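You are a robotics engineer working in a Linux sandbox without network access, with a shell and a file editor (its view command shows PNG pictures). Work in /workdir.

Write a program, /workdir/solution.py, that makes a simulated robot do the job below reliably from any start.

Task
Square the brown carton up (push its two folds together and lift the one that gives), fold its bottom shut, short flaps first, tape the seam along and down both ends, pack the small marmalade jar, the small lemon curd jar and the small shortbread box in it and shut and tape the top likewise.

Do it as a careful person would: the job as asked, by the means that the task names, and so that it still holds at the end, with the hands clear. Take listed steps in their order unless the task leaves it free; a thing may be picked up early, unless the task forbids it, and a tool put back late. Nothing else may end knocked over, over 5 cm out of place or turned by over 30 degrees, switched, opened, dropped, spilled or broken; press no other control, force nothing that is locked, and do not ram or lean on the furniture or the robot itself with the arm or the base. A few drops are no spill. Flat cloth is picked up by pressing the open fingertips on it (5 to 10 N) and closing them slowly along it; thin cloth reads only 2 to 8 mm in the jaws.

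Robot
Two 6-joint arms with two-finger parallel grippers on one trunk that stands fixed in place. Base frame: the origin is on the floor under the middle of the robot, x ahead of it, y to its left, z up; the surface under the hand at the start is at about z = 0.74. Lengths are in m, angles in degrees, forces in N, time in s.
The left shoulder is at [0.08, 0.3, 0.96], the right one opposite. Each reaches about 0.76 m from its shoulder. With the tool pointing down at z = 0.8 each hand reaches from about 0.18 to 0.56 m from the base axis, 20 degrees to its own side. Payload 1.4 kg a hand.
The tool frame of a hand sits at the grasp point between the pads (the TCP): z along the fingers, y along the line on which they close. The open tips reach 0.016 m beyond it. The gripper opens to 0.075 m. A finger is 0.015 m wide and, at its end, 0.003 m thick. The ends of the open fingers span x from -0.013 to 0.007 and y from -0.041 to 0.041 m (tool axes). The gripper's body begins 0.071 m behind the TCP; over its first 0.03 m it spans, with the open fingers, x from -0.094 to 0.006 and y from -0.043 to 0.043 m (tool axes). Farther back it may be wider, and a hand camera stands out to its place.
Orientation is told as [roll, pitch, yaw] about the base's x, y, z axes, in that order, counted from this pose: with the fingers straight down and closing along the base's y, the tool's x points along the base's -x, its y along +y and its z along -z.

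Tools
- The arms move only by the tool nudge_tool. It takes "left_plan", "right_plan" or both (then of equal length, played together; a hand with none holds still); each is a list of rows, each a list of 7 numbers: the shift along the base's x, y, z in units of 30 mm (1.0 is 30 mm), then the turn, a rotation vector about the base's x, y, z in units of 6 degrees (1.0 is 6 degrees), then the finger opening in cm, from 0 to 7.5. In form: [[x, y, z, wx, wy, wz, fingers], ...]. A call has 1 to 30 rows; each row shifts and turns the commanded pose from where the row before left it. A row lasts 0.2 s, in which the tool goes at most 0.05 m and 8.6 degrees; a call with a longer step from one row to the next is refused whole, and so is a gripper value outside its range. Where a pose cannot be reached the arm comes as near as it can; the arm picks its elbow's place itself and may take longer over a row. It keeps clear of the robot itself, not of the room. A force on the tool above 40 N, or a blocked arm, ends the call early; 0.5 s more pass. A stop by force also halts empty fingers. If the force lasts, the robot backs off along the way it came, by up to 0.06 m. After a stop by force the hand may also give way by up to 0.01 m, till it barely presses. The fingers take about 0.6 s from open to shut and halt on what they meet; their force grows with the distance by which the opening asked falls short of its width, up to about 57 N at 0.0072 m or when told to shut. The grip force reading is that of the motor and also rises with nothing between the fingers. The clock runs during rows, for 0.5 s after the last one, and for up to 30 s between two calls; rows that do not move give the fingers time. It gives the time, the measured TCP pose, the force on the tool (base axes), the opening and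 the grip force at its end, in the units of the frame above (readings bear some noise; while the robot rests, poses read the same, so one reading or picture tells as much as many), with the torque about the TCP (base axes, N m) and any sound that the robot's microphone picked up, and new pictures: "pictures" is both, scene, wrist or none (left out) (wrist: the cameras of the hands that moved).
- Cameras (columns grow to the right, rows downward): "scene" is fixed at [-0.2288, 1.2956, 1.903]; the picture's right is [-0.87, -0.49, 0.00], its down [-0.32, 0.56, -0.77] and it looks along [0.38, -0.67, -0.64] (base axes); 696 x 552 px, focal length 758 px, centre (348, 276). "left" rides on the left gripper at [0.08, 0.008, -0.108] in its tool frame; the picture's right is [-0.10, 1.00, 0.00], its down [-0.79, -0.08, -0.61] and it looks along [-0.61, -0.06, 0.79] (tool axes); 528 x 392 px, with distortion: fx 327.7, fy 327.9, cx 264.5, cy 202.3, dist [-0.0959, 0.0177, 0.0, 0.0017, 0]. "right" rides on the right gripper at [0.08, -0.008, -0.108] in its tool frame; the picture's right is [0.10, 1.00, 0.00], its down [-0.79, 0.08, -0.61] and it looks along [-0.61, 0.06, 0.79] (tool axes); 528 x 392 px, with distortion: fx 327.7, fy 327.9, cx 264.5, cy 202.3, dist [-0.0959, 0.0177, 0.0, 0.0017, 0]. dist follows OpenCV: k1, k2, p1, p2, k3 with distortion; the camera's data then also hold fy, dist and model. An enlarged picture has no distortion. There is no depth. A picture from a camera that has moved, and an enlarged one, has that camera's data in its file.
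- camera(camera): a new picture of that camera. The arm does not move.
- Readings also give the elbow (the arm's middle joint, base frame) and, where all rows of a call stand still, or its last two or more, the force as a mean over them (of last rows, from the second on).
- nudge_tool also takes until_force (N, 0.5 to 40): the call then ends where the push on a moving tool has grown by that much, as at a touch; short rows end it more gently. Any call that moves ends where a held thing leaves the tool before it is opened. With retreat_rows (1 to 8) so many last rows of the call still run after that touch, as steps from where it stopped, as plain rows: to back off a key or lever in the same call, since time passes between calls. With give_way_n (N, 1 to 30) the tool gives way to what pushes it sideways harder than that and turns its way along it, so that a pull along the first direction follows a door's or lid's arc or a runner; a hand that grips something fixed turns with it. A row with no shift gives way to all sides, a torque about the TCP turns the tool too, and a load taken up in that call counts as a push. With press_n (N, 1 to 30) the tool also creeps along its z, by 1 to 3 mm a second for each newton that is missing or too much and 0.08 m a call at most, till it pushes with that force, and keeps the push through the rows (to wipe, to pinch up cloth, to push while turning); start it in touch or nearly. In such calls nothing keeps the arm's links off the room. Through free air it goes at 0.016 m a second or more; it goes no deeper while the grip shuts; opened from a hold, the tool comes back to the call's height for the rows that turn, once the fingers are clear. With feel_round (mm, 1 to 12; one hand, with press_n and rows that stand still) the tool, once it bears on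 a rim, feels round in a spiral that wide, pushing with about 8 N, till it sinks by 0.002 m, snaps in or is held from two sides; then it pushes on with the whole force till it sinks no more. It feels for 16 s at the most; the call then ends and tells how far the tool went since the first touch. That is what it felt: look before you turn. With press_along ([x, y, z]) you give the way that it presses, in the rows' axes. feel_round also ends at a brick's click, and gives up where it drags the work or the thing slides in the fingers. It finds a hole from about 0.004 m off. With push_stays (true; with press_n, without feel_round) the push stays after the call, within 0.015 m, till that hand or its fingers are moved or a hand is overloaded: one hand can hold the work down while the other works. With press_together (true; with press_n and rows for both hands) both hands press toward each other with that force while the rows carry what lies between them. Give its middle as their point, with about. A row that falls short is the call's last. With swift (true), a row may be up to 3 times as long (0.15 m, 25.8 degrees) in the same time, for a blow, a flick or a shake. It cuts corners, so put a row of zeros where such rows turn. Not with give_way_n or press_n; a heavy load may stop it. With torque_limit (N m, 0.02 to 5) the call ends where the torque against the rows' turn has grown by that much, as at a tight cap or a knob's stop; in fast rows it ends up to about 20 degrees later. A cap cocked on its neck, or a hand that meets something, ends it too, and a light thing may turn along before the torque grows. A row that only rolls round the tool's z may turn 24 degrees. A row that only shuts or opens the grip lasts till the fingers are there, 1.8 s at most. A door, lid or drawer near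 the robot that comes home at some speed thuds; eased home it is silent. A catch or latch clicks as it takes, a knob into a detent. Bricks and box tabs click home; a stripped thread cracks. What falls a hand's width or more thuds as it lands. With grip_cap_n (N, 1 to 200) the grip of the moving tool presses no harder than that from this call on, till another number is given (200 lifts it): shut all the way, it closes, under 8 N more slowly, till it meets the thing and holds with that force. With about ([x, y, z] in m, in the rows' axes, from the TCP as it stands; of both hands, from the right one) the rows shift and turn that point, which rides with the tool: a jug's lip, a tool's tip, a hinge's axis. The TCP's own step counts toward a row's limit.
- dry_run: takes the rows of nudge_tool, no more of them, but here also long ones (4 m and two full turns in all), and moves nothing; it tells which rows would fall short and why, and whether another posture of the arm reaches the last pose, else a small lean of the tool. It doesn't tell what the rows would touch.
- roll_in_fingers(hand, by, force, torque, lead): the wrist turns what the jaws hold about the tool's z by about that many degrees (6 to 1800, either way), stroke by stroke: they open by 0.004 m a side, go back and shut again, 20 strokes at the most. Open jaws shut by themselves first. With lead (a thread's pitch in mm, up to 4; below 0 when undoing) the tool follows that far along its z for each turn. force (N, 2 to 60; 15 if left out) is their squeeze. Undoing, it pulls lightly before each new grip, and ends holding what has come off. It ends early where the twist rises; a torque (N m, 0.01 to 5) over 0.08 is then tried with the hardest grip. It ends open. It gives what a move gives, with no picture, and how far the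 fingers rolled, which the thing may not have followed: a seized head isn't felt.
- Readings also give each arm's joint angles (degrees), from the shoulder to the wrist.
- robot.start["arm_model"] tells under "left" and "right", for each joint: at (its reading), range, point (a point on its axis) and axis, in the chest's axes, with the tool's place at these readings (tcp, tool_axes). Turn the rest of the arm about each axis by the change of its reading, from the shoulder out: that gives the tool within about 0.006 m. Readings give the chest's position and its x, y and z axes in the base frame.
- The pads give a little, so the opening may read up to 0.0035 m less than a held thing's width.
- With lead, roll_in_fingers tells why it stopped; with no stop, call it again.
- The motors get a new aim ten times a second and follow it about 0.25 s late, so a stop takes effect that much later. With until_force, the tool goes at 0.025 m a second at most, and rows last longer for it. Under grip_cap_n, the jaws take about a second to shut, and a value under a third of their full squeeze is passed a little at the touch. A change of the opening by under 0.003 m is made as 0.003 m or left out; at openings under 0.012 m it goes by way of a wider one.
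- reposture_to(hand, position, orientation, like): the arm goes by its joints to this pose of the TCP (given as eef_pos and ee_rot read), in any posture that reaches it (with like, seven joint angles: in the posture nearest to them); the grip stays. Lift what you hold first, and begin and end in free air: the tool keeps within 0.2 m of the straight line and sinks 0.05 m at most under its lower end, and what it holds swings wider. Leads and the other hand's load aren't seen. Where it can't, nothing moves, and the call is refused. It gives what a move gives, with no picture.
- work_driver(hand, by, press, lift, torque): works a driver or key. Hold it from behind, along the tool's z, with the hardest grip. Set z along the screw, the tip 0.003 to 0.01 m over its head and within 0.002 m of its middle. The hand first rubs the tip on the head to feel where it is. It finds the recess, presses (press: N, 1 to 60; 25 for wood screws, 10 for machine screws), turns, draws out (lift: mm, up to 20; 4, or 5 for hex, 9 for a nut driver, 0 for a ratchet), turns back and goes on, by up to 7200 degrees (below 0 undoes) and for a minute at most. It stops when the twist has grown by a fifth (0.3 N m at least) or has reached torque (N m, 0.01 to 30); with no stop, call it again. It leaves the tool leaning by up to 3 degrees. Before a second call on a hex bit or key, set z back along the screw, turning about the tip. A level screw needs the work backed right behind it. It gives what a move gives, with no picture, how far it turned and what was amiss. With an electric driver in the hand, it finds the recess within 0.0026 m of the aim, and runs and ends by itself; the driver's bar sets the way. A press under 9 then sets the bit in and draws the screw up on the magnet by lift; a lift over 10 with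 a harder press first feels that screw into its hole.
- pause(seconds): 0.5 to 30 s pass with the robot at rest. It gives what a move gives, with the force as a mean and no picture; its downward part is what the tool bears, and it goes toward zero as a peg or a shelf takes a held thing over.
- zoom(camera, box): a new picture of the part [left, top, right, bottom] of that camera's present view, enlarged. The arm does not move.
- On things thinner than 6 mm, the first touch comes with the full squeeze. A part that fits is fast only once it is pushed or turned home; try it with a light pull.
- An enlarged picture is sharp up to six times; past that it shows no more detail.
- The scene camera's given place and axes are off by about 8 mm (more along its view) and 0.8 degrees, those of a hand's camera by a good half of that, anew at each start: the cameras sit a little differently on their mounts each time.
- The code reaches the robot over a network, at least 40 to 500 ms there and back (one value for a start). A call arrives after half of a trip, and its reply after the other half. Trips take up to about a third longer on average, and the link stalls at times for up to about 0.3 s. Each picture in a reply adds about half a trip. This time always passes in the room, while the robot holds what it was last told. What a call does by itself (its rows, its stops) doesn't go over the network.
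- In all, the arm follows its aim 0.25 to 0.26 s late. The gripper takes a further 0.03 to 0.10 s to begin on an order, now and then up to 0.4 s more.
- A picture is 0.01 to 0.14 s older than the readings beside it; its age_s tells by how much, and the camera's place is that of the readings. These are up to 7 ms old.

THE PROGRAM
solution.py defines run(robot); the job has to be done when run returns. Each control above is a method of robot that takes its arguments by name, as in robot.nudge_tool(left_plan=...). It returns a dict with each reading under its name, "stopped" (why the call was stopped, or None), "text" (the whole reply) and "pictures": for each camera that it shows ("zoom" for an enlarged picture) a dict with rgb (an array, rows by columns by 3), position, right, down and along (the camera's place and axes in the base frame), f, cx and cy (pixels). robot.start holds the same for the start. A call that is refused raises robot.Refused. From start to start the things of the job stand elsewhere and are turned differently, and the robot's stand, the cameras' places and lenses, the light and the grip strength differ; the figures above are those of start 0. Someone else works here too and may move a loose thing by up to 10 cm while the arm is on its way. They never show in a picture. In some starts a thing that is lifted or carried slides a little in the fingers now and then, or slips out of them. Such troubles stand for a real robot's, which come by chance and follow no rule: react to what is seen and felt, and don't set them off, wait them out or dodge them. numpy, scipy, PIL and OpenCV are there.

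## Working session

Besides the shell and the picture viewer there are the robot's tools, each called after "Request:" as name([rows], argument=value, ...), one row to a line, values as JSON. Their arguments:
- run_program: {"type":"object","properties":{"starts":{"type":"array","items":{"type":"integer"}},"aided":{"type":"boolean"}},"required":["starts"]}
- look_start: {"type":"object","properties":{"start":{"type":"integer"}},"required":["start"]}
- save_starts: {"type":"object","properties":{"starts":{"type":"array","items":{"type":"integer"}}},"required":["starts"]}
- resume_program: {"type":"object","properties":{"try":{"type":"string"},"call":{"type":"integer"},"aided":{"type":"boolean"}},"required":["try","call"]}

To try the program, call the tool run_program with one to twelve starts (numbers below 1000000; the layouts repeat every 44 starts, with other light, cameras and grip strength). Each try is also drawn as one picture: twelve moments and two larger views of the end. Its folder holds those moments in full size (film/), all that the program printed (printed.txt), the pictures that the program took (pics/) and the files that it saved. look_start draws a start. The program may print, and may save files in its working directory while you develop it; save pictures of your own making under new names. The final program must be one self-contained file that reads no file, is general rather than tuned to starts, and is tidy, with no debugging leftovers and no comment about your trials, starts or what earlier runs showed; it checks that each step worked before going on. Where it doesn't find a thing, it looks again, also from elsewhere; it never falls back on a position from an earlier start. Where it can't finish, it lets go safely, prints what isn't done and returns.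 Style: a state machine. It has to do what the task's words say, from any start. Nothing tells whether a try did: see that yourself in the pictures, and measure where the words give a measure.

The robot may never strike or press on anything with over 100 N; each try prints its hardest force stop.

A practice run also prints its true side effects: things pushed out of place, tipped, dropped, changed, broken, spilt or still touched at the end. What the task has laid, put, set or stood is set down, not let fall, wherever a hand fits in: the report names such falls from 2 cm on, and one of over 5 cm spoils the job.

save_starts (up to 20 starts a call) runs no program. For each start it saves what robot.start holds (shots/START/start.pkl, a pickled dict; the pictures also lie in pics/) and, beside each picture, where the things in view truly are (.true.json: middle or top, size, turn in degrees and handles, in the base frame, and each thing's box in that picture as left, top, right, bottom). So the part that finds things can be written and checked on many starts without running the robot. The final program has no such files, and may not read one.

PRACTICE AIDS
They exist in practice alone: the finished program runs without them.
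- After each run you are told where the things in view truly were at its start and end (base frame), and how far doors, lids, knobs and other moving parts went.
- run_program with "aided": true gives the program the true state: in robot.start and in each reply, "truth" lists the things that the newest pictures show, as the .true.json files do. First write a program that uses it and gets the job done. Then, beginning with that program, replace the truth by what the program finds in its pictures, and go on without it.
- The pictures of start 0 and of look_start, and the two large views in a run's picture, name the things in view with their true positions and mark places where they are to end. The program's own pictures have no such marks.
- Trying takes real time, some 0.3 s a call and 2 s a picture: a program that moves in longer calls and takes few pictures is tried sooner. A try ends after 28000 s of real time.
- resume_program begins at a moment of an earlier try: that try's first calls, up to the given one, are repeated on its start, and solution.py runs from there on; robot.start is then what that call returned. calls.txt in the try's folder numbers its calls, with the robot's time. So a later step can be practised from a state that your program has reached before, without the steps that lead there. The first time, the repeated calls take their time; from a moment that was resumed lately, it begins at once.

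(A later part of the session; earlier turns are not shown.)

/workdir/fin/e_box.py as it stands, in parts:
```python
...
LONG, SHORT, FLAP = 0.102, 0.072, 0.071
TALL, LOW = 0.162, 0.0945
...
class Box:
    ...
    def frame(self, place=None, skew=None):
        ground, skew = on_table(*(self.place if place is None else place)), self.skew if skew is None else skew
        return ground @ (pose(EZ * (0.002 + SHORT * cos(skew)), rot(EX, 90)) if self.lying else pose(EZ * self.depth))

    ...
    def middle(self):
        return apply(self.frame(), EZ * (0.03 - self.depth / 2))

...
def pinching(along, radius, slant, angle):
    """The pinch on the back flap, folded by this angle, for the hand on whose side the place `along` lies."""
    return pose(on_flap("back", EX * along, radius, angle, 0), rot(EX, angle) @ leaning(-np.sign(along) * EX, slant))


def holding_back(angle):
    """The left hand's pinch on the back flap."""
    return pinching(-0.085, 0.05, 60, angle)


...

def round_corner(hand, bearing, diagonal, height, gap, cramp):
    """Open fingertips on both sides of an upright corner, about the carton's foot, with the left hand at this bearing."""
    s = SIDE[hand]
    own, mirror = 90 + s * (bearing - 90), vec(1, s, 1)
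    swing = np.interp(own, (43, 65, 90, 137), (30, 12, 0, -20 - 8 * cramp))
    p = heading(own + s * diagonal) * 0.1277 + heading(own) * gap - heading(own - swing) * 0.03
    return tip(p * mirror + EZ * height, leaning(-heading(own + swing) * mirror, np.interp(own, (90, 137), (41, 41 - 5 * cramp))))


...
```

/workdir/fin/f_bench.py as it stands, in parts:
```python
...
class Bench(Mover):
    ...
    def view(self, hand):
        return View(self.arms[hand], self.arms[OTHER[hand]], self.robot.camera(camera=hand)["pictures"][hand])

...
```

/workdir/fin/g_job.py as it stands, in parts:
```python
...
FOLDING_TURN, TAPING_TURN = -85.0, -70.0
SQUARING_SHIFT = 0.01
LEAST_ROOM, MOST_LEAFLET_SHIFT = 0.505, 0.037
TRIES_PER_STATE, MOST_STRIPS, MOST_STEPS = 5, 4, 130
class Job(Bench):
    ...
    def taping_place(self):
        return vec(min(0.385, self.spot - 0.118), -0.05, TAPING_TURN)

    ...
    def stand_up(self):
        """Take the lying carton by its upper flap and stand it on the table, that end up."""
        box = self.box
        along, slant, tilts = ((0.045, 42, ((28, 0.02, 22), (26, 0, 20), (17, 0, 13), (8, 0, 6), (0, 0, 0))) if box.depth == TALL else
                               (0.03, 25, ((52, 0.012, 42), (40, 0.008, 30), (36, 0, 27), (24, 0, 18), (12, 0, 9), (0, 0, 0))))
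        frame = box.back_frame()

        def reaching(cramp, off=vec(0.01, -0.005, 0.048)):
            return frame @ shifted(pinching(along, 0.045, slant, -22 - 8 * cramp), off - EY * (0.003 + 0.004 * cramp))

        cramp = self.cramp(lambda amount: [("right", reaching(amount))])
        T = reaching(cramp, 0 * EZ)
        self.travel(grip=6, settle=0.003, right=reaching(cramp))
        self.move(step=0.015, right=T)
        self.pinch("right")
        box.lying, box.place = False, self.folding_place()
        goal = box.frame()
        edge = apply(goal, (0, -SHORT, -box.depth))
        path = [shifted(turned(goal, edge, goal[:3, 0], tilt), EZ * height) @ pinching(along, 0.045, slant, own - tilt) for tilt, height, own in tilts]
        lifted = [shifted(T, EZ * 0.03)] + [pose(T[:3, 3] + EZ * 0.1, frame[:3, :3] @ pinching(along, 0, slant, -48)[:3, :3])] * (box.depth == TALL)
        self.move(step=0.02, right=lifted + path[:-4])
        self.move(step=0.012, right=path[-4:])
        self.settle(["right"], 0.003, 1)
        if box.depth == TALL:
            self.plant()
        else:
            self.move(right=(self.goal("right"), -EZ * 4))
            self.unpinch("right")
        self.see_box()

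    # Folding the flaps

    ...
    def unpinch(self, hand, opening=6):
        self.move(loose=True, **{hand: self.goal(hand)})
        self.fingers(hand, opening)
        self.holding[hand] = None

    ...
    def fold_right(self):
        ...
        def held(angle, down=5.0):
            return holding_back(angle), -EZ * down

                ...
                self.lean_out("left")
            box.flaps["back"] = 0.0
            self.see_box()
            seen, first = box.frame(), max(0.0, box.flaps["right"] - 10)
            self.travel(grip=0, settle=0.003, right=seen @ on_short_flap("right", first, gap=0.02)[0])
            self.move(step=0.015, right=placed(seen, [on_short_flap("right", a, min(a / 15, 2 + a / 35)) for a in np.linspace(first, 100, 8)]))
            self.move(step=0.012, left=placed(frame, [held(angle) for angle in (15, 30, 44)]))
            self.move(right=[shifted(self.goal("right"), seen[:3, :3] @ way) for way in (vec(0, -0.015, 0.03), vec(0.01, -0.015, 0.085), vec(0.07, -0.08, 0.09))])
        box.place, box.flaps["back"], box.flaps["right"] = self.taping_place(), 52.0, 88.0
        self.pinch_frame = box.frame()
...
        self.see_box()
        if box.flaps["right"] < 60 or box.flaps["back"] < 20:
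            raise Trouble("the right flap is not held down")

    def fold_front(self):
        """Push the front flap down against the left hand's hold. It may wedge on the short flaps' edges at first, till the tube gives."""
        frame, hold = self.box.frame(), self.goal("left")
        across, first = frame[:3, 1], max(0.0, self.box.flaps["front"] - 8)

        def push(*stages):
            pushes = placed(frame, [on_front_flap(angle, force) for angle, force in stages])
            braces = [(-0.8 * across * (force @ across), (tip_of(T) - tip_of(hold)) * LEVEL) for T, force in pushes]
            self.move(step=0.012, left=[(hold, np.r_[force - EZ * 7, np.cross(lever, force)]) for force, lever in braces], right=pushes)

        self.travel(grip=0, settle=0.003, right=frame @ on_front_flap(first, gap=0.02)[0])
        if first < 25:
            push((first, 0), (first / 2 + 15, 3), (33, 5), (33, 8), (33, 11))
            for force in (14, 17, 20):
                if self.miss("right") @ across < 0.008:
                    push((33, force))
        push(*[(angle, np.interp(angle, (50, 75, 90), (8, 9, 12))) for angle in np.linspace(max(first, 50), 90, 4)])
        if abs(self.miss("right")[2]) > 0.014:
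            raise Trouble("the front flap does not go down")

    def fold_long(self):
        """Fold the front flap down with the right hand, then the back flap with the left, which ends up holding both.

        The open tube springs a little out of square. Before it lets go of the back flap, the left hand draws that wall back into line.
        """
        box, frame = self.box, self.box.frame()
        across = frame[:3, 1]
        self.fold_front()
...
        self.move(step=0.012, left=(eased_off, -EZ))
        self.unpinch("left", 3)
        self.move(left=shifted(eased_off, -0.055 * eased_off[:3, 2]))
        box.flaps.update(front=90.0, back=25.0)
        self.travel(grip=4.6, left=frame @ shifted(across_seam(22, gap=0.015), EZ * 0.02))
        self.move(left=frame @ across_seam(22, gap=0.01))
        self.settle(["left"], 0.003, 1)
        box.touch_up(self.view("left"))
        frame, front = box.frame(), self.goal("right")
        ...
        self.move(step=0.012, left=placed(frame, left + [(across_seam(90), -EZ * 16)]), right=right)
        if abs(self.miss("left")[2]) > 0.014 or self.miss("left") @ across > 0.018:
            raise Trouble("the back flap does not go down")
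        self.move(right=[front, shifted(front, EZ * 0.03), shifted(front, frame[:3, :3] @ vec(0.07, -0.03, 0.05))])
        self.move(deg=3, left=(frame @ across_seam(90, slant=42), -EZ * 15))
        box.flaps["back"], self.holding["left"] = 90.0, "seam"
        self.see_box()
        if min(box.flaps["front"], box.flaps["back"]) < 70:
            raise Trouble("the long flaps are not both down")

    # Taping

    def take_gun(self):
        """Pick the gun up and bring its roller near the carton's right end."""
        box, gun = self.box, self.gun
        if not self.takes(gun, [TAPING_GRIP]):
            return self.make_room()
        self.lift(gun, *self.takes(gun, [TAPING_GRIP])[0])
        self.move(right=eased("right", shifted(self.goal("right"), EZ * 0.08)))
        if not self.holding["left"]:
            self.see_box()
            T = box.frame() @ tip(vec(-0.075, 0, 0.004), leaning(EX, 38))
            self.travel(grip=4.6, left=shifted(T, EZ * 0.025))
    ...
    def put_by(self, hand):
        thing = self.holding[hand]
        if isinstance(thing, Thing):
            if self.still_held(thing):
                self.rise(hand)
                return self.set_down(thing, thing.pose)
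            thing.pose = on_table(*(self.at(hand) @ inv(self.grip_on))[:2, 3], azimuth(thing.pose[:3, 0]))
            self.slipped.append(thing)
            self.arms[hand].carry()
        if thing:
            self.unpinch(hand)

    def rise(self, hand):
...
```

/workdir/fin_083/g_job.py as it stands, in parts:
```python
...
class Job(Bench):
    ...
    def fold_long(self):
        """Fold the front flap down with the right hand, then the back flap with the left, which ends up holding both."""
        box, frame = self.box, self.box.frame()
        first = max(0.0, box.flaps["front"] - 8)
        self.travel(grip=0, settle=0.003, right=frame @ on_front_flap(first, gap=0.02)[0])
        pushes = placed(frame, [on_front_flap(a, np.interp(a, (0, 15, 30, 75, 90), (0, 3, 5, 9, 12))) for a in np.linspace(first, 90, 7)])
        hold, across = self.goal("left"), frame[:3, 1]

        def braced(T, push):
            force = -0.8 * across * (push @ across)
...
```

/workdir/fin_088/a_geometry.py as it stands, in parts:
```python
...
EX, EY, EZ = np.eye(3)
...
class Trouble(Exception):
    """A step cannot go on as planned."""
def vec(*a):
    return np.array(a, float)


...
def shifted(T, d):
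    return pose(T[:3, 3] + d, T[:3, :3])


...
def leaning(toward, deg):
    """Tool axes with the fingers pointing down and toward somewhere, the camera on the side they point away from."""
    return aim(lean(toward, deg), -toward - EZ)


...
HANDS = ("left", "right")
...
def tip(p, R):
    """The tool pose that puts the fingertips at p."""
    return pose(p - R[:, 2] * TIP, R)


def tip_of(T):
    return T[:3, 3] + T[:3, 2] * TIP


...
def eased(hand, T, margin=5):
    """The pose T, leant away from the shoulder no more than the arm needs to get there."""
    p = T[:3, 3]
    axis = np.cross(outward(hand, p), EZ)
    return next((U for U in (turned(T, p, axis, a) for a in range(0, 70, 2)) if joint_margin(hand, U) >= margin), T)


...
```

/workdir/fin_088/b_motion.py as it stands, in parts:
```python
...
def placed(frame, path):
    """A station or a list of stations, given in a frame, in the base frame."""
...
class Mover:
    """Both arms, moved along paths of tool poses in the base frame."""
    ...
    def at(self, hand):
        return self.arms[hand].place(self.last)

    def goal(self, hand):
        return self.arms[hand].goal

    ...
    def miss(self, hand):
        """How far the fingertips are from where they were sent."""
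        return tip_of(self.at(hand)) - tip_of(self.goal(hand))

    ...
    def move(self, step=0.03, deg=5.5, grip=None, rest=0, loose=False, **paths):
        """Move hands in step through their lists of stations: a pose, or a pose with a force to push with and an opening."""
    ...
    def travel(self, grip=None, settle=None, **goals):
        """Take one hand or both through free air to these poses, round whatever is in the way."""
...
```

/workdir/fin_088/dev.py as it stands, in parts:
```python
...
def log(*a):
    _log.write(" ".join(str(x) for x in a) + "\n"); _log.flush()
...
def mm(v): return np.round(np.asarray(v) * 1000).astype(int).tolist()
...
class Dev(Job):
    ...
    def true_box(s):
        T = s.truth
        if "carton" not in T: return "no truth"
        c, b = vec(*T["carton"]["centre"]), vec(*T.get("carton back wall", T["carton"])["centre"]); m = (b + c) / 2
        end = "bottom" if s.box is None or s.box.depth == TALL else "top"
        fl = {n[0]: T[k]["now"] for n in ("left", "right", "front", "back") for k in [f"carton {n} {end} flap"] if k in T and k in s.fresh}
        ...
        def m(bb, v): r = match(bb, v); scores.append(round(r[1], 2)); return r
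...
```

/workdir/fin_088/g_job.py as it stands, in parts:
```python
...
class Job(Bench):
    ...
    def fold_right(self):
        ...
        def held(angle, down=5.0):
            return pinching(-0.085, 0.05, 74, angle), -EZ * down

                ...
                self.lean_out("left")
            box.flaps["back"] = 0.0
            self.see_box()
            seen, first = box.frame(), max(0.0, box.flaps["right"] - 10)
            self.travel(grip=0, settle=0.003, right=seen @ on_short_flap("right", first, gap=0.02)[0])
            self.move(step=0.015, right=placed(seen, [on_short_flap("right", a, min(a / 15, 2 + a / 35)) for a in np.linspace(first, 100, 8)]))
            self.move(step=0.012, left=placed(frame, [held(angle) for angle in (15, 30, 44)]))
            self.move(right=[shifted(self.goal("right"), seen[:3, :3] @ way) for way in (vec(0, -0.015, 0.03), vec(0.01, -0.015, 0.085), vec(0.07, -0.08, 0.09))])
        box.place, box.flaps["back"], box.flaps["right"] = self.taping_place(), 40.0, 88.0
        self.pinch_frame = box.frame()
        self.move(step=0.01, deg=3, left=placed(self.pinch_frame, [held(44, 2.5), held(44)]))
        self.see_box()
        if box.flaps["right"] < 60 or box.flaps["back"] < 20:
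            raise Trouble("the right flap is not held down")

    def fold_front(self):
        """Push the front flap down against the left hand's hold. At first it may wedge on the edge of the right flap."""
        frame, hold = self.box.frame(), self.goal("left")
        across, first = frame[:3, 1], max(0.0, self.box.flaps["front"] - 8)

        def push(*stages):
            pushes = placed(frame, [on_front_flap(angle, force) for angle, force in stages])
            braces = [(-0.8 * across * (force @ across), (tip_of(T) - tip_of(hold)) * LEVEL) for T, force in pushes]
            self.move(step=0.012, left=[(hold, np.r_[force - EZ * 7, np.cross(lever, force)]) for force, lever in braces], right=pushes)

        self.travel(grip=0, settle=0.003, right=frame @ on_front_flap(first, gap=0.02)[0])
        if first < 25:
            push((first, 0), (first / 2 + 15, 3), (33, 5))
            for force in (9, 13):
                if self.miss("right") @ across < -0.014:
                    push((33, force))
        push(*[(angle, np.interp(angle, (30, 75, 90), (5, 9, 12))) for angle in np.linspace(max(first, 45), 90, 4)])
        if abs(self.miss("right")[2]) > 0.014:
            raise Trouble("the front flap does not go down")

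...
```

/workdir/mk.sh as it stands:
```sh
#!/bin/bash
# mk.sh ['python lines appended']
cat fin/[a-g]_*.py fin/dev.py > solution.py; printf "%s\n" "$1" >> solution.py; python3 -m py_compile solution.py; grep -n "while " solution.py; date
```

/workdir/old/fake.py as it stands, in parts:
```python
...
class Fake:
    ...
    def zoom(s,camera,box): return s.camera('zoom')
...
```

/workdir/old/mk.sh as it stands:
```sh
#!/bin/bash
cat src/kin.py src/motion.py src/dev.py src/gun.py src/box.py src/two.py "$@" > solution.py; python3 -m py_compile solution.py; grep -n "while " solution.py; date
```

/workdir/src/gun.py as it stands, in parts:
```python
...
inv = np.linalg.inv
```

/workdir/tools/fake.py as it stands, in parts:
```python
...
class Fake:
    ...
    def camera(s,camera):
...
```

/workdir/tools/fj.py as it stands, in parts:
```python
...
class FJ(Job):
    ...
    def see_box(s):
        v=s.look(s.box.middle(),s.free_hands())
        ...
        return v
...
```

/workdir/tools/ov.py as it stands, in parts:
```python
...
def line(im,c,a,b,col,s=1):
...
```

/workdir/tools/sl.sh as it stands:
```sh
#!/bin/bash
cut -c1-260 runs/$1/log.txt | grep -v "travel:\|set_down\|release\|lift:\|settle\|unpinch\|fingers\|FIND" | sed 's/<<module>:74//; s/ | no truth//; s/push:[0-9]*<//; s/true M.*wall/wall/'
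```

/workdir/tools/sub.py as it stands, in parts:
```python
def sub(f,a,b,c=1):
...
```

View /workdir/view/m.png

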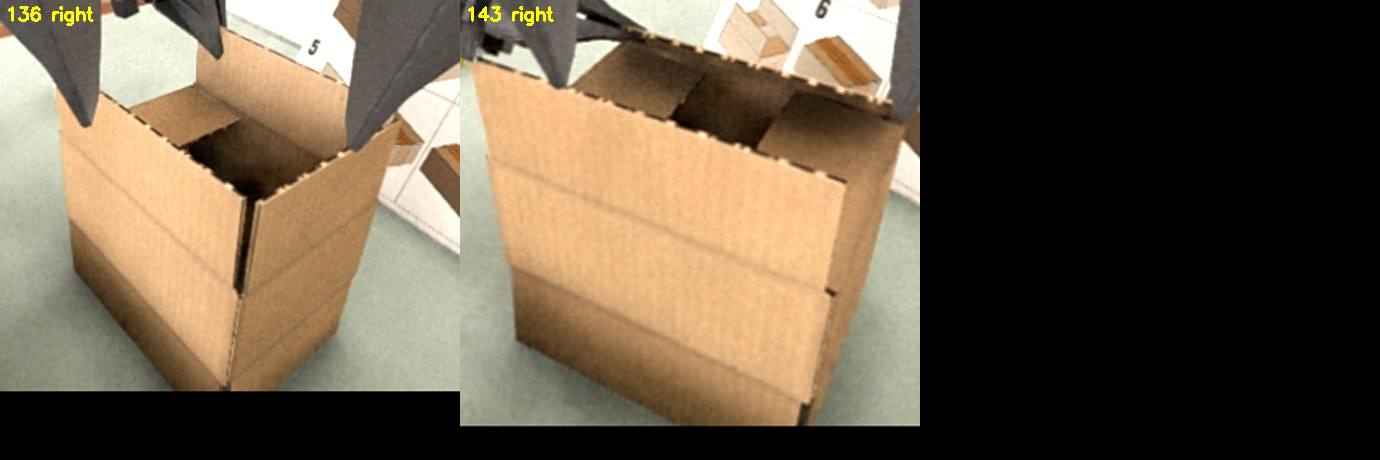

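```bash
cd /workdir && cat > exp/s1.py <<'EOF'
RESUME = ("089_start63", 129)
_mv = Mover.move
def _snap(s, tag):
    ims = [s.view(h).rgb[..., ::-1].astype(np.uint8).copy() for h in HANDS]
    tb = s.true_box()
    if not hasattr(s, "sc"): s.sc = s.robot.camera(camera="scene")["pictures"]["scene"]
    c = s.sc; d = s.box.middle() + EZ * 0.02 - c["position"]; u, v = c["cx"] + c["f"] * (d @ c["right"]) / (d @ c["along"]), c["cy"] + c["f"] * (d @ c["down"]) / (d @ c["along"])
    z = s.robot.zoom(camera="scene", box=[int(u - 75), int(v - 56), int(u + 75), int(v + 56)])["pictures"]["zoom"]["rgb"][..., ::-1]
    ims = [cv2.rotate(i, cv2.ROTATE_180) for i in ims] + [cv2.resize(np.uint8(z), (528, 392))]
    cv2.imwrite(f"z_{s.robot.calls}_{tag}.png", np.hstack(ims)); log("  SNAP", tag, tb, {k[7:]: (t.get("now"), mm(t["centre"])) for k, t in s.truth.items() if "front" in k})
    F = inv(s.box.frame()); log("     tips", [mm(tip_of(F @ s.at(h))) for h in HANDS])
_n = [0]
def _move(s, *a, **k):
    who = sys._getframe(1).f_code.co_name
    if who == "push":
        _snap(s, "pre")
        for i in ((0, 1), (2,), (3, 4)):
            _mv(s, step=0.012, left=[k["left"][j] for j in i], right=[k["right"][j] for j in i]); _snap(s, f"s{i[-1]}")
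        raise Stop
    else:
        _mv(s, *a, **k)
Mover.move = _move
EOF
./mk.sh "$(cat exp/s1.py)" >/dev/null
```

```text
(no output)
```

Request:
resume_program(try="089_start63", call=129, aided=true)

```text
start 63: the program ran to its end; ended at 391 s after 88 calls; force stops 0; side effects: none; picture: runs/092_start63/film.png
truly, at the start (base frame, m): brown carton middle [0.388, 0.148, 0.742], turned -102.0 degrees; small marmalade jar middle [0.229, 0.238, 0.771], turned 144.0 degrees; brown carton inside top [0.349, 0.156, 0.813], turned -102.0 degrees; small lemon curd jar middle [0.42, 0.381, 0.771], turned 175.0 degrees; small shortbread box middle [0.263, -0.132, 0.76], turned 28.0 degrees; brown carton back bottom flap middle [0.28, 0.028, 0.751], turned to 0.0 degrees (shut 90.0, open 0.0); brown carton back wall middle [0.359, 0.011, 0.751], turned to 178.0 degrees (shut 90.0, open 0.0); brown carton left bottom flap middle [0.318, 0.194, 0.748], turned to 0.0 degrees (shut 90.0, open 0.0); brown carton back top flap middle [0.439, -0.005, 0.751], turned to 0.0 degrees (shut 90.0, open 0.0); brown carton front bottom flap middle [0.308, 0.165, 0.742], turned to 0.0 degrees (shut 90.0, open 0.0); brown carton left wall middle [0.394, 0.178, 0.748], turned to 2.0 degrees (shut 90.0, open 0.0); brown carton front top flap middle [0.467, 0.132, 0.742], turned to 0.0 degrees (shut 90.0, open 0.0); brown carton left top flap middle [0.47, 0.162, 0.748], turned to 0.0 degrees (shut 90.0, open 0.0); red tape gun middle [0.437, -0.366, 0.769], turned 9.0 degrees; carton leaflet middle [0.705, -0.037, 0.873], turned -91.0 degrees
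truly, at the end (base frame, m): brown carton middle [0.485, 0.16, 0.885], turned 3.0 degrees; small marmalade jar middle [0.254, 0.361, 0.771], turned 144.0 degrees; small lemon curd jar middle [0.42, 0.381, 0.771], turned 175.0 degrees; small shortbread box middle [0.26, -0.489, 0.76], turned -60.0 degrees; red tape gun middle [0.367, -0.412, 0.769], turned 71.0 degrees; brown carton front bottom flap middle [0.48, 0.241, 0.885], turned to -0.1 degrees (shut 90.0, open 0.0); brown carton left bottom flap middle [0.413, 0.198, 0.812], turned to 89.0 degrees (shut 90.0, open 0.0); brown carton left wall middle [0.38, 0.154, 0.814], turned to 92.6 degrees (shut 90.0, open 0.0); brown carton back bottom flap middle [0.474, 0.239, 0.753], turned to 19.1 degrees (shut 90.0, open 0.0); brown carton right bottom flap middle [0.546, 0.216, 0.815], turned to 73.5 degrees (shut 90.0, open 0.0); brown carton left top flap middle [0.385, 0.077, 0.813], turned to 0.8 degrees (shut 90.0, open 0.0); brown carton back wall middle [0.478, 0.16, 0.742], turned to 87.4 degrees (shut 90.0, open 0.0); brown carton front top flap middle [0.489, 0.079, 0.885], turned to 1.1 degrees (shut 90.0, open 0.0); brown carton back top flap middle [0.483, 0.078, 0.743], turned to 1.2 degrees (shut 90.0, open 0.0)
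truly, parts that move: brown carton back bottom flap turns from 90 (shut) to 0 (open) degrees: 0 at the start, -5.1 to 50 on the way, 19.1 at the end; brown carton back wall turns from 90 (shut) to 0 (open) degrees: 178 at the start, 87.4 to 178 on the way, 87.4 at the end; brown carton left bottom flap turns from 90 (shut) to 0 (open) degrees: 0 at the start, 0 to 103.7 on the way, 89 at the end; brown carton back top flap turns from 90 (shut) to 0 (open) degrees: 0 at the start, -0.1 to 3.9 on the way, 1.2 at the end; brown carton front bottom flap turns from 90 (shut) to 0 (open) degrees: 0 at the start, -1.4 to 1.8 on the way, -0.1 at the end; brown carton left wall turns from 90 (shut) to 0 (open) degrees: 2 at the start, 2 to 92.6 on the way, 92.6 at the end; brown carton front top flap turns from 90 (shut) to 0 (open) degrees: 0 at the start, -5.3 to 1.4 on the way, 1.1 at the end; brown carton left top flap turns from 90 (shut) to 0 (open) degrees: 0 at the start, 0 to 0.8 on the way, 0.8 at the end
fold_right: the right flap is not held down
stand_up: the right hand has not got the flap
stand_up: the right hand has not got the flap
stand_up: the right hand has not got the flap
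stand_up: the right hand has not got the flap
stand_up: the right hand has not got the flap
Not done: shut and tape the bottom; pack the shortbread box; pack the lemon curd jar; pack the marmalade jar; shut and tape the top; put the tape gun back
```

```bash
cd /workdir && R=$(ls runs | tail -1); cut -c1-400 runs/$R/log.txt | grep -v "travel:\|lift:\|settle\|unpinch\|fingers" | sed 's/<<module>:74//; s/push:[0-9]*<//' | tail -22; python3 - <<EOF
import cv2,glob,numpy as np
fs=sorted(glob.glob('runs/$R/z_*.png')); im=np.vstack([cv2.imread(f) for f in fs]); cv2.imwrite('view/m.png',cv2.resize(im,None,fx=.86,fy=.86,interpolation=cv2.INTER_AREA))
EOF
```

```text
!! TROUBLE stand_up the right hand has not got the flap ['stand_up:1579', 'pinch:1600']
== c162 t275 real107 take_stock
  BOX c167 exp[420, 172][259, -3, 90, 53, 26, 54] est[420, 172][259, -3, 90, 52, 27, 53] lying sc[0.91] 3s | true M[486, 172, 814] yaw -12.0 tilt 180 wall 92.6 {'l': 90.0, 'r': 73.6, 'f': -0.2, 'b': 19.3}
== c167 t278 real117 stand_up
   c171 t289 _move:2096<stand_up:1578 R[2, -3, 3] a1 f[-4, -9, 2] w60 
!! TROUBLE stand_up the right hand has not got the flap ['stand_up:1579', 'pinch:1600']
== c175 t302 real143 take_stock
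  BOX c180 exp[427, 169][261, -3, 90, 55, 26, 48] est[427, 169][261, -3, 90, 55, 26, 49] lying sc[0.91] 3s | true M[494, 170, 814] yaw -10.0 tilt 180 wall 92.6 {'l': 90.0, 'r': 73.6, 'f': -0.2, 'b': 19.3}
== c180 t306 real152 stand_up
   c184 t317 _move:2096<stand_up:1578 R[1, -3, -3] a1 f[-4, -7, 3] w60 
!! TROUBLE stand_up the right hand has not got the flap ['stand_up:1579', 'pinch:1600']
== c188 t330 real176 take_stock
  BOX c193 exp[437, 167][261, -3, 90, 64, 27, 48] est[435, 166][263, -4, 90, 62, 28, 48] lying sc[0.91] 3s | true M[502, 168, 814] yaw -8.0 tilt 180 wall 92.6 {'l': 90.0, 'r': 73.6, 'f': -0.2, 'b': 19.3}
== c193 t334 real185 stand_up
   c197 t346 _move:2096<stand_up:1578 R[3, -5, -4] a1 f[-5, -7, 3] w60 
!! TROUBLE stand_up the right hand has not got the flap ['stand_up:1579', 'pinch:1600']
== c201 t359 real211 take_stock
  BOX c207 exp[445, 165][263, -4, 90, 68, 28, 45] est[445, 166][264, -4, 90, 60, 28, 48] lying sc[0.91] 4s | true M[512, 168, 814] yaw -6.0 tilt 180 wall 92.6 {'l': 90.0, 'r': 73.6, 'f': -0.2, 'b': 19.3}
== c207 t365 real222 stand_up
   c211 t376 _move:2096<stand_up:1578 R[1, -6, -2] a1 f[-6, -8, 2] w60 
!! TROUBLE stand_up the right hand has not got the flap ['stand_up:1579', 'pinch:1600']
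== end 247
Traceback (most recent call last):
  File "<stdin>", line 2, in <module>
    return _nx.concatenate(arrs, 0, dtype=dtype, casting=casting)
           ~~~~~~~~~~~~~~~^^^^^^^^^^^^^^^^^^^^^^^^^^^^^^^^^^^^^^^
ValueError: need at least one array to concatenate
```

View /workdir/view/m.png

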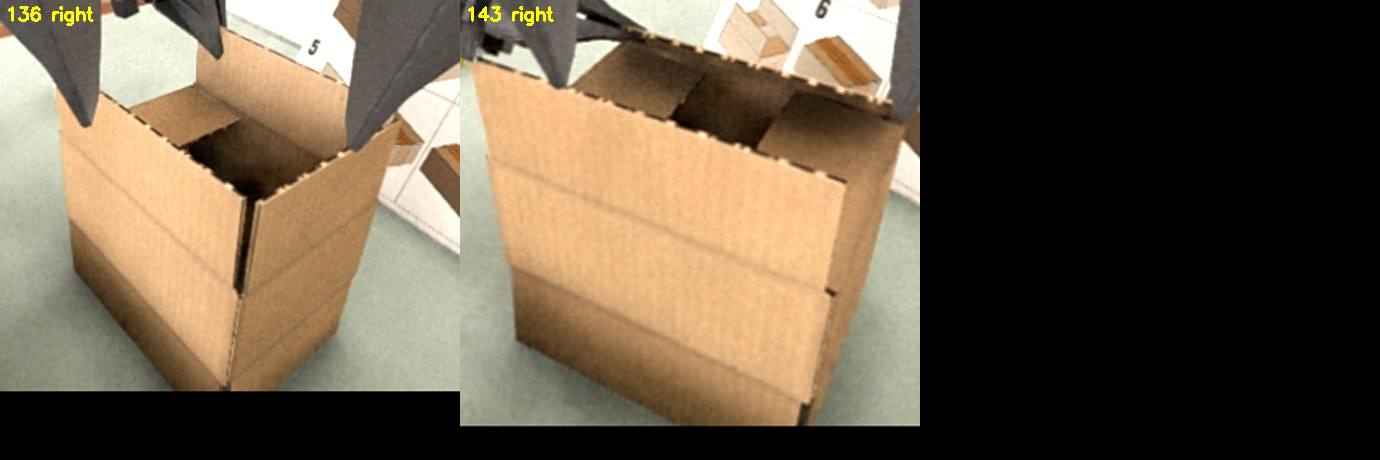

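```bash
cd /workdir && cut -c1-260 runs/092_start63/log.txt | sed 's/<<module>:74//; s/_move:2096<//' | head -34; echo; sed -n '/== c143/,/== c161/p' runs/091_start63/log.txt | cut -c1-200 | grep -c .
```

```text
== c129 t206 real0 fold_right
   c130 t208 travel:562 L[-1, 3, -3] a2 f[0, 1, 3] w50 
   c131 t209 settle:573<travel:566 L[2, -2, 2] a2 f[6, 1, 2] w50 
   c132 t210 settle:573<travel:566 L[-1, -2, -1] a1 f[6, 4, 0] w50 
   c133 t211 fold_right:1685 L[-3, -3, 1] a1 f[1, 2, 3] w50 
   c134 t213 fingers:577<pinch:1598 L[2, -4, 2] a1 f[2, 2, 5] w2 
   c135 t214 fold_right:1690 L[2, -3, 1] a1 f[1, 1, 7] w2 
  BOX c136 exp[353, 1][-86, 4, 99, 0, 3, 0] est[352, 13][-88, 1, 90, 3, 3, 0]  sc[0.97] 2s | true M[356, 8, 856] yaw -87.0 tilt 90 wall 87.4 {'l': 90.4, 'r': 0.0, 'f': -1.4, 'b': 1.1}
   c137 t217 travel:562 R[-1, 1, 0] a0 f[-1, 2, 4] w0 
   c138 t220 fold_right:1697 R[9, -3, 4] a2 f[-1, -1, 4] w0 
   c139 t222 fold_right:1698 L[2, 2, 1] a1 f[4, 0, 7] w2 
   c140 t224 fold_right:1699 R[3, 2, 4] a1 f[3, 3, 3] w0 
   c141 t227 fold_right:1702 L[-3, -6, 6] a3 f[-1, 6, 19] w3 
   c142 t229 travel:562 R[1, 4, 0] a1 f[-1, -5, -7] w75 
  BOX c143 exp[385, -50][-70, 1, 90, 88, 3, 52] est[378, -41][-70, 2, 90, 44, 0, 49]  sc[0.97] 7s | true M[382, -40, 859] yaw -73.0 tilt 87 wall 87.2 {'l': 90.3, 'r': 88.6, 'f': 0.9, 'b': 49.4}
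!! TROUBLE fold_right the right flap is not held down ['fold_right:1705']
   c144 t232 travel:562 R[4, -4, 1] a1 f[0, 1, 4] w75 
   c145 t233 unpinch:1604 L[0, -9, 12] a3 f[0, 3, 10] w3 
   c147 t236 fingers:577<unpinch:1605 L[1, -10, 18] a4 f[0, 1, 1] w60 
   c147 t236 fingers:577<unpinch:1605 L[1, -10, 18] a4 f[0, 1, 1] w60 
   c148 t243 travel:562 L[3, 1, -6] a4 f[-3, -2, -5] w60 
== c148 t243 real66 take_stock
   c149 t246 travel:562 R[-3, -4, -1] a2 f[1, 0, -6] w75 L[-4, 0, -1] a3 f[1, 1, -5] w75 
   c152 t249 travel:562 L[-2, 1, -5] a2 f[1, -2, 4] w75 R[-1, -7, -2] a2 f[1, -1, 4] w75 
  BOX c154 exp[378, -41][-70, 2, 90, 44, 0, 49] est[413, 179][256, 2, 90, 45, 40, 56] lying sc[0.92, 0.87, 0.96] 15s | true M[482, 174, 814] yaw -13.0 tilt 180 wall 92.6 {'l': 90.0, 'r': 73.6, 'f': -0.2, 'b': 19.3}
== c154 t249 real81 stand_up
   c155 t257 travel:562 R[1, 4, 9] a3 f[-1, -8, 4] w60 
   c156 t258 settle:573<travel:566 R[0, -1, -5] a1 f[-2, -9, 3] w60 
   c157 t259 settle:573<travel:566 R[1, 1, -1] a1 f[1, -3, -2] w60 
   c158 t261 stand_up:1578 R[2, 0, 1] a0 f[-3, -8, 2] w60 
   c159 t262 fingers:577<pinch:1598 R[1, 0, -2] a1 f[-4, -8, 3] w0 
   c160 t264 fingers:577<pinch:1599 R[0, 1, -1] a1 f[-1, 0, 0] w50 
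!! TROUBLE stand_up the right hand has not got the flap ['stand_up:1579', 'pinch:1600']
   c161 t272 travel:562 R[-2, 0, -1] a1 f[1, 0, -5] w50 

21
```

```bash
cd /workdir && cat > /tmp/e5.py <<'EOF'
exec(open('/workdir/tools/sub.py').read())
sub('e','pinching(-0.085, 0.05, 60, angle)','pinching(-0.085, 0.05, 74, angle)')
sub('e','''def round_corner(''','''def at_flap_ends(gap, force=0.0):
    """Upright fingers beside the right end of the shut carton, one at the end of each long flap."""
    return tip(vec(LONG + 0.017 + gap, 0, -0.012), leaning(-EX, 0)), -EX * force


def round_corner(''')
sub('g','SQUARING_SHIFT = 0.01\n','')
sub('g','self.taping_place(), 52.0, 88.0','self.taping_place(), 40.0, 88.0')
sub('g','''        self.move(step=0.01, deg=3, left=placed(self.pinch_frame, [held(46, 2.5), held(54)]))
''','''        if box.depth == TALL:
            # Dragging shears the tube till the short flaps' corners jam the long flaps' hinges. A short stroke back frees them.
            beyond = shifted(self.pinch_frame, self.pinch_frame[:3, 0] * (0.009, 0.013, 0.006)[self.setbacks["fold_long"] % 3])
            self.move(step=0.01, deg=3, left=placed(beyond, [held(40, 2.5), held(38, 7)]))
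            self.move(step=0.003, left=placed(self.pinch_frame, [held(38, 7), held(44)]))
        else:
            self.move(step=0.01, deg=3, left=placed(self.pinch_frame, [held(44, 2.5), held(44)]))
''')
sub('g','''        eased_off = self.pinch_frame @ shifted(holding_back(25), -EX * SQUARING_SHIFT * (box.depth == TALL))
''','''        eased_off = self.pinch_frame @ holding_back(25)
''')
sub('g','''which ends up holding both.

        The open tube springs a little out of square. Before it lets go of the back flap, the left hand draws that wall back into line.
        """''','''which ends up holding both."""''')
sub('g','''            push((first, 0), (first / 2 + 15, 3), (33, 5), (33, 8), (33, 11))
            for force in (14, 17, 20):
                if self.miss("right") @ across < 0.008:
                    push((33, force))
        push(*[(angle, np.interp(angle, (50, 75, 90), (8, 9, 12))) for angle in np.linspace(max(first, 50), 90, 4)])
        if abs(self.miss("right")[2]) > 0.014:
''','''            push((first, 0), (first / 2 + 15, 3), (33, 5))
            for force in (9, 13, 17)[:self.setbacks["fold_long"] * (self.box.depth == LOW)]:
                if self.miss("right") @ across < 0.008:
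                    push((33, force))
        push(*[(angle, np.interp(angle, (30, 75, 90), (5, 9, 12))) for angle in np.linspace(max(first, 45), 90, 4)])
        if abs(self.miss("right")[2]) > 0.014 or self.miss("right") @ across < -0.014:
''')
sub('g','''            raise Trouble("the long flaps are not both down")
''','''            raise Trouble("the long flaps are not both down")
        if box.depth == TALL:
            self.true_up()

    def true_up(self):
        """Push on the ends of both long flaps at once. That brings them into line, and the walls square, before they are taped."""
        frame, hold = self.box.frame(), self.goal("left")
        clear = frame @ at_flap_ends(0.015)[0]
        self.travel(grip=2.4, settle=0.003, right=clear)
        forces = (0, 4, 8, 4, 0)
        self.move(step=0.006, left=[(hold, frame[:3, 0] * force / 2 - EZ * 14) for force in forces], right=placed(frame, [at_flap_ends(0, force) for force in forces]))
        self.move(right=[clear, shifted(clear, EZ * 0.03)])
        self.see_box()
''')
sub('g','''        if thing:
            self.unpinch(hand)
''','''        if thing == "flap":
            self.unpinch(hand, 3)
            self.move(loose=True, **{hand: eased(hand, shifted(self.goal(hand), -0.06 * self.goal(hand)[:3, 2]))})
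        elif thing:
            self.unpinch(hand)
''')
EOF
python3 /tmp/e5.py; sed -n '/^class Mover/,$p' fin/b_motion.py; (python3 tools/fj.py 36 | tail -12 | cut -c1-250) & (python3 tools/fj.py 14 | tail -12 | cut -c1-250); wait
```

```text
class Mover:
    """Both arms, moved along paths of tool poses in the base frame."""

    def __init__(self, robot):
        self.robot = robot
        self.last = robot.start
        self.heard = ""
        self.arms = {h: Arm(h, robot.start) for h in HANDS}

    def obstacles(self):
        return []

    def take(self, reply):
        self.last = reply
        self.heard += " ".join(re.findall(r"heard:.*", reply["text"]))
        return reply

    def at(self, hand):
        return self.arms[hand].place(self.last)

    def goal(self, hand):
        return self.arms[hand].goal

    def width(self, hand):
        return self.last[hand + "_gripper_width"]

    def miss(self, hand):
        """How far the fingertips are from where they were sent."""
        return tip_of(self.at(hand)) - tip_of(self.goal(hand))

    def send(self, orders, loose=False, **options):
        """Play a list of orders (a pose and an opening each) for each hand. With `loose`, things may part from the fingers."""
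        hands = list(orders)
        told, grips, done = {h: [self.arms[h].told] for h in hands}, {h: [None] for h in hands}, [0]
        for ends in zip(*orders.values()):
            starts = [told[h][-1] for h in hands]
            gaps = np.array([apart(A, B) for A, (B, _) in zip(starts, ends)])
            n = max(1, math.ceil((gaps / (0.048, 8.4)).max()))
            done += [done[-1] + 1] * n
            for h, A, (B, grip) in zip(hands, starts, ends):
                told[h] += [blend(A, B, (i + 1) / n) for i in range(n)]
                grips[h] += [grip] * n
        total = len(told[hands[0]]) - 1
        size = math.ceil(total / math.ceil(total / 30))

        def row(h, i):
            A, B = told[h][i], told[h][i + 1]
            return [float(x) for x in (*((B[:3, 3] - A[:3, 3]) / 0.03), *(rotvec(B[:3, :3] @ A[:3, :3].T) / 6), grips[h][i + 1])]

        for a in range(0, total, size):
            b = min(total, a + size)
            reply = self.take(self.robot.nudge_tool(**{h + "_plan": [row(h, i) for i in range(a, b)] for h in hands}, **options))
            stop, short = reply["stopped"], re.findall(FELL_SHORT, reply["text"])
            if stop:
                # A stop makes the measured pose the commanded one, for the hand that stood still too.
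                idle = {h: [(arm.told, arm.grip)] for h, arm in self.arms.items() if h not in hands}
                for h in HANDS:
                    self.arms[h].told = read_pose(reply, h)
                parted, stopped_in = "left the tool" in stop, re.search(r"row (\d+)", stop)
                if parted and idle:
                    self.send(idle, True)
                if parted and loose and not any(self.arms[h].held and self.width(h) < 0.01 for h in hands):
                    at = min(total, a + int(stopped_in[1]) + 1) if stopped_in else b
                    return self.send({h: list(zip(told[h][at:], grips[h][at:])) for h in hands}, at < total, **options)
            else:
                # A row that falls short is the call's last, and the commanded pose stays where that row got to.
                b = a + int(short[0][1]) if short else b
                for h in hands:
                    self.arms[h].told = told[h][b]
                for h, _, distance, turn in short:
                    A, B = told[h][b - 1:b + 1]
                    shares = np.minimum(1, vec(float(distance), float(turn)) / np.maximum(apart(A, B), 1e-4))
                    self.arms[h].told = pose(blend(B, A, shares[0])[:3, 3], blend(B, A, shares[1])[:3, :3])
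                if not short:
                    continue
                if all(float(distance) < 0.035 and float(turn) < 12 for *_, distance, turn in short):
                    return self.send({h: orders[h][done[b]:] for h in hands}, loose, **options) if done[b] < done[-1] else None
            for h in hands:
                self.arms[h].forget(reply)
            raise Trouble((stop or "the arm cannot get there").split(";")[0])

    def move(self, step=0.03, deg=5.5, grip=None, rest=0, loose=False, **paths):
        """Move hands in step through their lists of stations: a pose, or a pose with a force to push with and an opening."""
        paths = {h: p if isinstance(p, list) else [p] for h, p in paths.items()}
        steps = {h: [(self.goal(h), self.arms[h].push, self.arms[h].grip if grip is None else grip)] for h in paths}
        for i in range(max(map(len, paths.values()))):
            legs = {}
            for h, p in paths.items():
                end = p[min(i, len(p) - 1)]
                end = end if isinstance(end, tuple) else (end,)
                T, push, opening = *end, *(None, 0 * EZ, steps[h][-1][2])[len(end):]
                legs[h] = (*steps[h][-1], T, np.r_[push, 0, 0, 0][:6], opening)
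            sizes = np.array([(*apart(A, B), norm(g - f)) for A, f, _, B, g, _ in legs.values()])
            n = max(1, math.ceil((sizes / (step, deg, 3.0)).max() - 1e-6))
            for h, (A, f, a, B, g, b) in legs.items():
                steps[h] += [(blend(A, B, t), f + t * (g - f), round(a + t * (b - a), 2)) for t in np.arange(1, n + 1) / n]
        for h in paths:
            for T, _, _ in steps[h]:
                self.arms[h].joints(T)
        for h in paths:
            self.arms[h].grip = steps[h][-1][2]
        self.send({h: [(self.arms[h].head_for(T, f), g) for T, f, g in p[1:] + p[-1:] * rest] for h, p in steps.items()}, loose)

    def travel(self, grip=None, settle=None, **goals):
        """Take one hand or both through free air to these poses, round whatever is in the way."""
        blocks, ends = self.obstacles(), {h: self.arms[h].joints(T) for h, T in goals.items()}
        wanted = {h: self.arms[h].grip if grip is None else grip for h in goals}
        for h in goals:
            self.arms[h].grip = max(self.arms[h].grip, wanted[h])
        for order in itertools.permutations(goals):
            stands, ways = {h: self.arms[h].q for h in HANDS}, {}
            try:
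                for h in order:
                    ways[h] = route(self.arms[h], ends[h], blocks, self.arms[OTHER[h]].balls(stands[OTHER[h]]))
                    stands[h] = ends[h]
                break
            except Trouble:
                continue
        else:
            raise Trouble(f"the {' or '.join(goals)} hand finds no free way")
        turns = [[h] for h in order]
        if len(order) == 2:
            rows = np.arange(max(map(len, ways.values())))
            if between_balls(*(self.arms[h].balls(ways[h][np.minimum(rows, len(ways[h]) - 1)]) for h in HANDS)).min() > 0.035:
                turns = [order]
        for hands in turns:
            self.move(step=0.06, deg=11, **{h: [(T, 0 * EZ, wanted[h]) for T in tool_pose(h, ways[h])] for h in hands})
            for h in hands:
                self.arms[h].learn(self.at(h))
        if settle:
            self.settle(goals, settle)

    def settle(self, hands, within=0.003, tries=2):
        """Take up the last millimetres of a move in free air."""
        for _ in range(tries):
            off = [h for h in hands if norm(self.miss(h)) > within or apart(self.at(h), self.goal(h))[1] > 1.5]
            if off:
                self.send({h: [(self.arms[h].correct(self.at(h)), self.arms[h].grip)] for h in off})

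    def fingers(self, hand, opening, force=200):
        self.arms[hand].grip = opening
        self.send({hand: [(self.arms[hand].told, opening)] * 3}, True, grip_cap_n=force)
        return self.width(hand)
== start 36
   push_leaflet 11s None l leaflet -22 row6/9 b2 [529 138 786]@push_leaflet:1446 r leaflet -22 row8/9 b2 [480 -97 786]@push_leaflet:1446 l leaflet -16 row0/2 b0 [523 140 782]@push_leaflet:1447 r leaflet -16 row0/2 b14 [464 -99 782]@push_leaflet:1447
   stand_up 16s [  0.36   0.   -85.  ] r trunk -13 row12/13 b6 [157 -32 883]@stand_up:1581 r trunk -6 row0/4 b10 [155 -40 892]@stand_up:1582
Done.
36 spot 0.47 t 883 calls 370 pics 99 cpu 19 
== start 14
   push_leaflet 11s None l leaflet -22 row6/9 b2 [574 171 786]@push_leaflet:1446 r leaflet -22 row6/9 b16 [511 -35 786]@push_leaflet:1446 l leaflet -16 row0/2 b0 [568 173 782]@push_leaflet:1447 r leaflet -16 row0/2 b14 [504 -33 782]@push_leaflet:1447
   stand_up 16s [  0.37   0.   -85.  ] r trunk -6 row12/13 b10 [164 -42 890]@stand_up:1581
Done.
14 spot 0.49 t 892 calls 369 pics 99 cpu 22 
```

```bash
cd /workdir && ls && cat mk.sh && ./mk.sh 'RESUME=("089_start63",129); UNTIL=lambda s,n: n=="steer" or s.before' && wc -l fin/*.py && tail -5 solution.py
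```

```text
L
__pycache__
exp
fin
fin_071
fin_074
fin_077
fin_083
fin_087
fin_088
mk.sh
old
pics
runs
shots
solution.py
src
start0
tools
view
#!/bin/bash
# mk.sh ['python lines appended']
cat fin/[a-g]_*.py fin/dev.py > solution.py; printf "%s\n" "$1" >> solution.py; python3 -m py_compile solution.py; grep -n "while " solution.py; date
885:    It is TALL while it stands on its unfolded top flaps and LOW once its bottom is shut. Lying, it has its back wall uppermost.
1796:        """Lay a strip up the right end and along the seam while the left hand holds the carton, and cut it beyond the left end."""
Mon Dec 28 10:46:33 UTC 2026
   266 fin/a_geometry.py
   312 fin/b_motion.py
   158 fin/c_views.py
   136 fin/d_things.py
   105 fin/dev.py
   189 fin/e_box.py
   234 fin/f_bench.py
   697 fin/g_job.py
  2097 total
def _touch_up(b, v):
    was = b.numbers(); _tu(b, v); log("  TOUCH", np.round((b.numbers() - was) * [1000, 1000, 1, 1, 1, 1, 1, 1]))
Box.touch_up = _touch_up
Box.creased = True
RESUME=("089_start63",129); UNTIL=lambda s,n: n=="steer" or s.before
```

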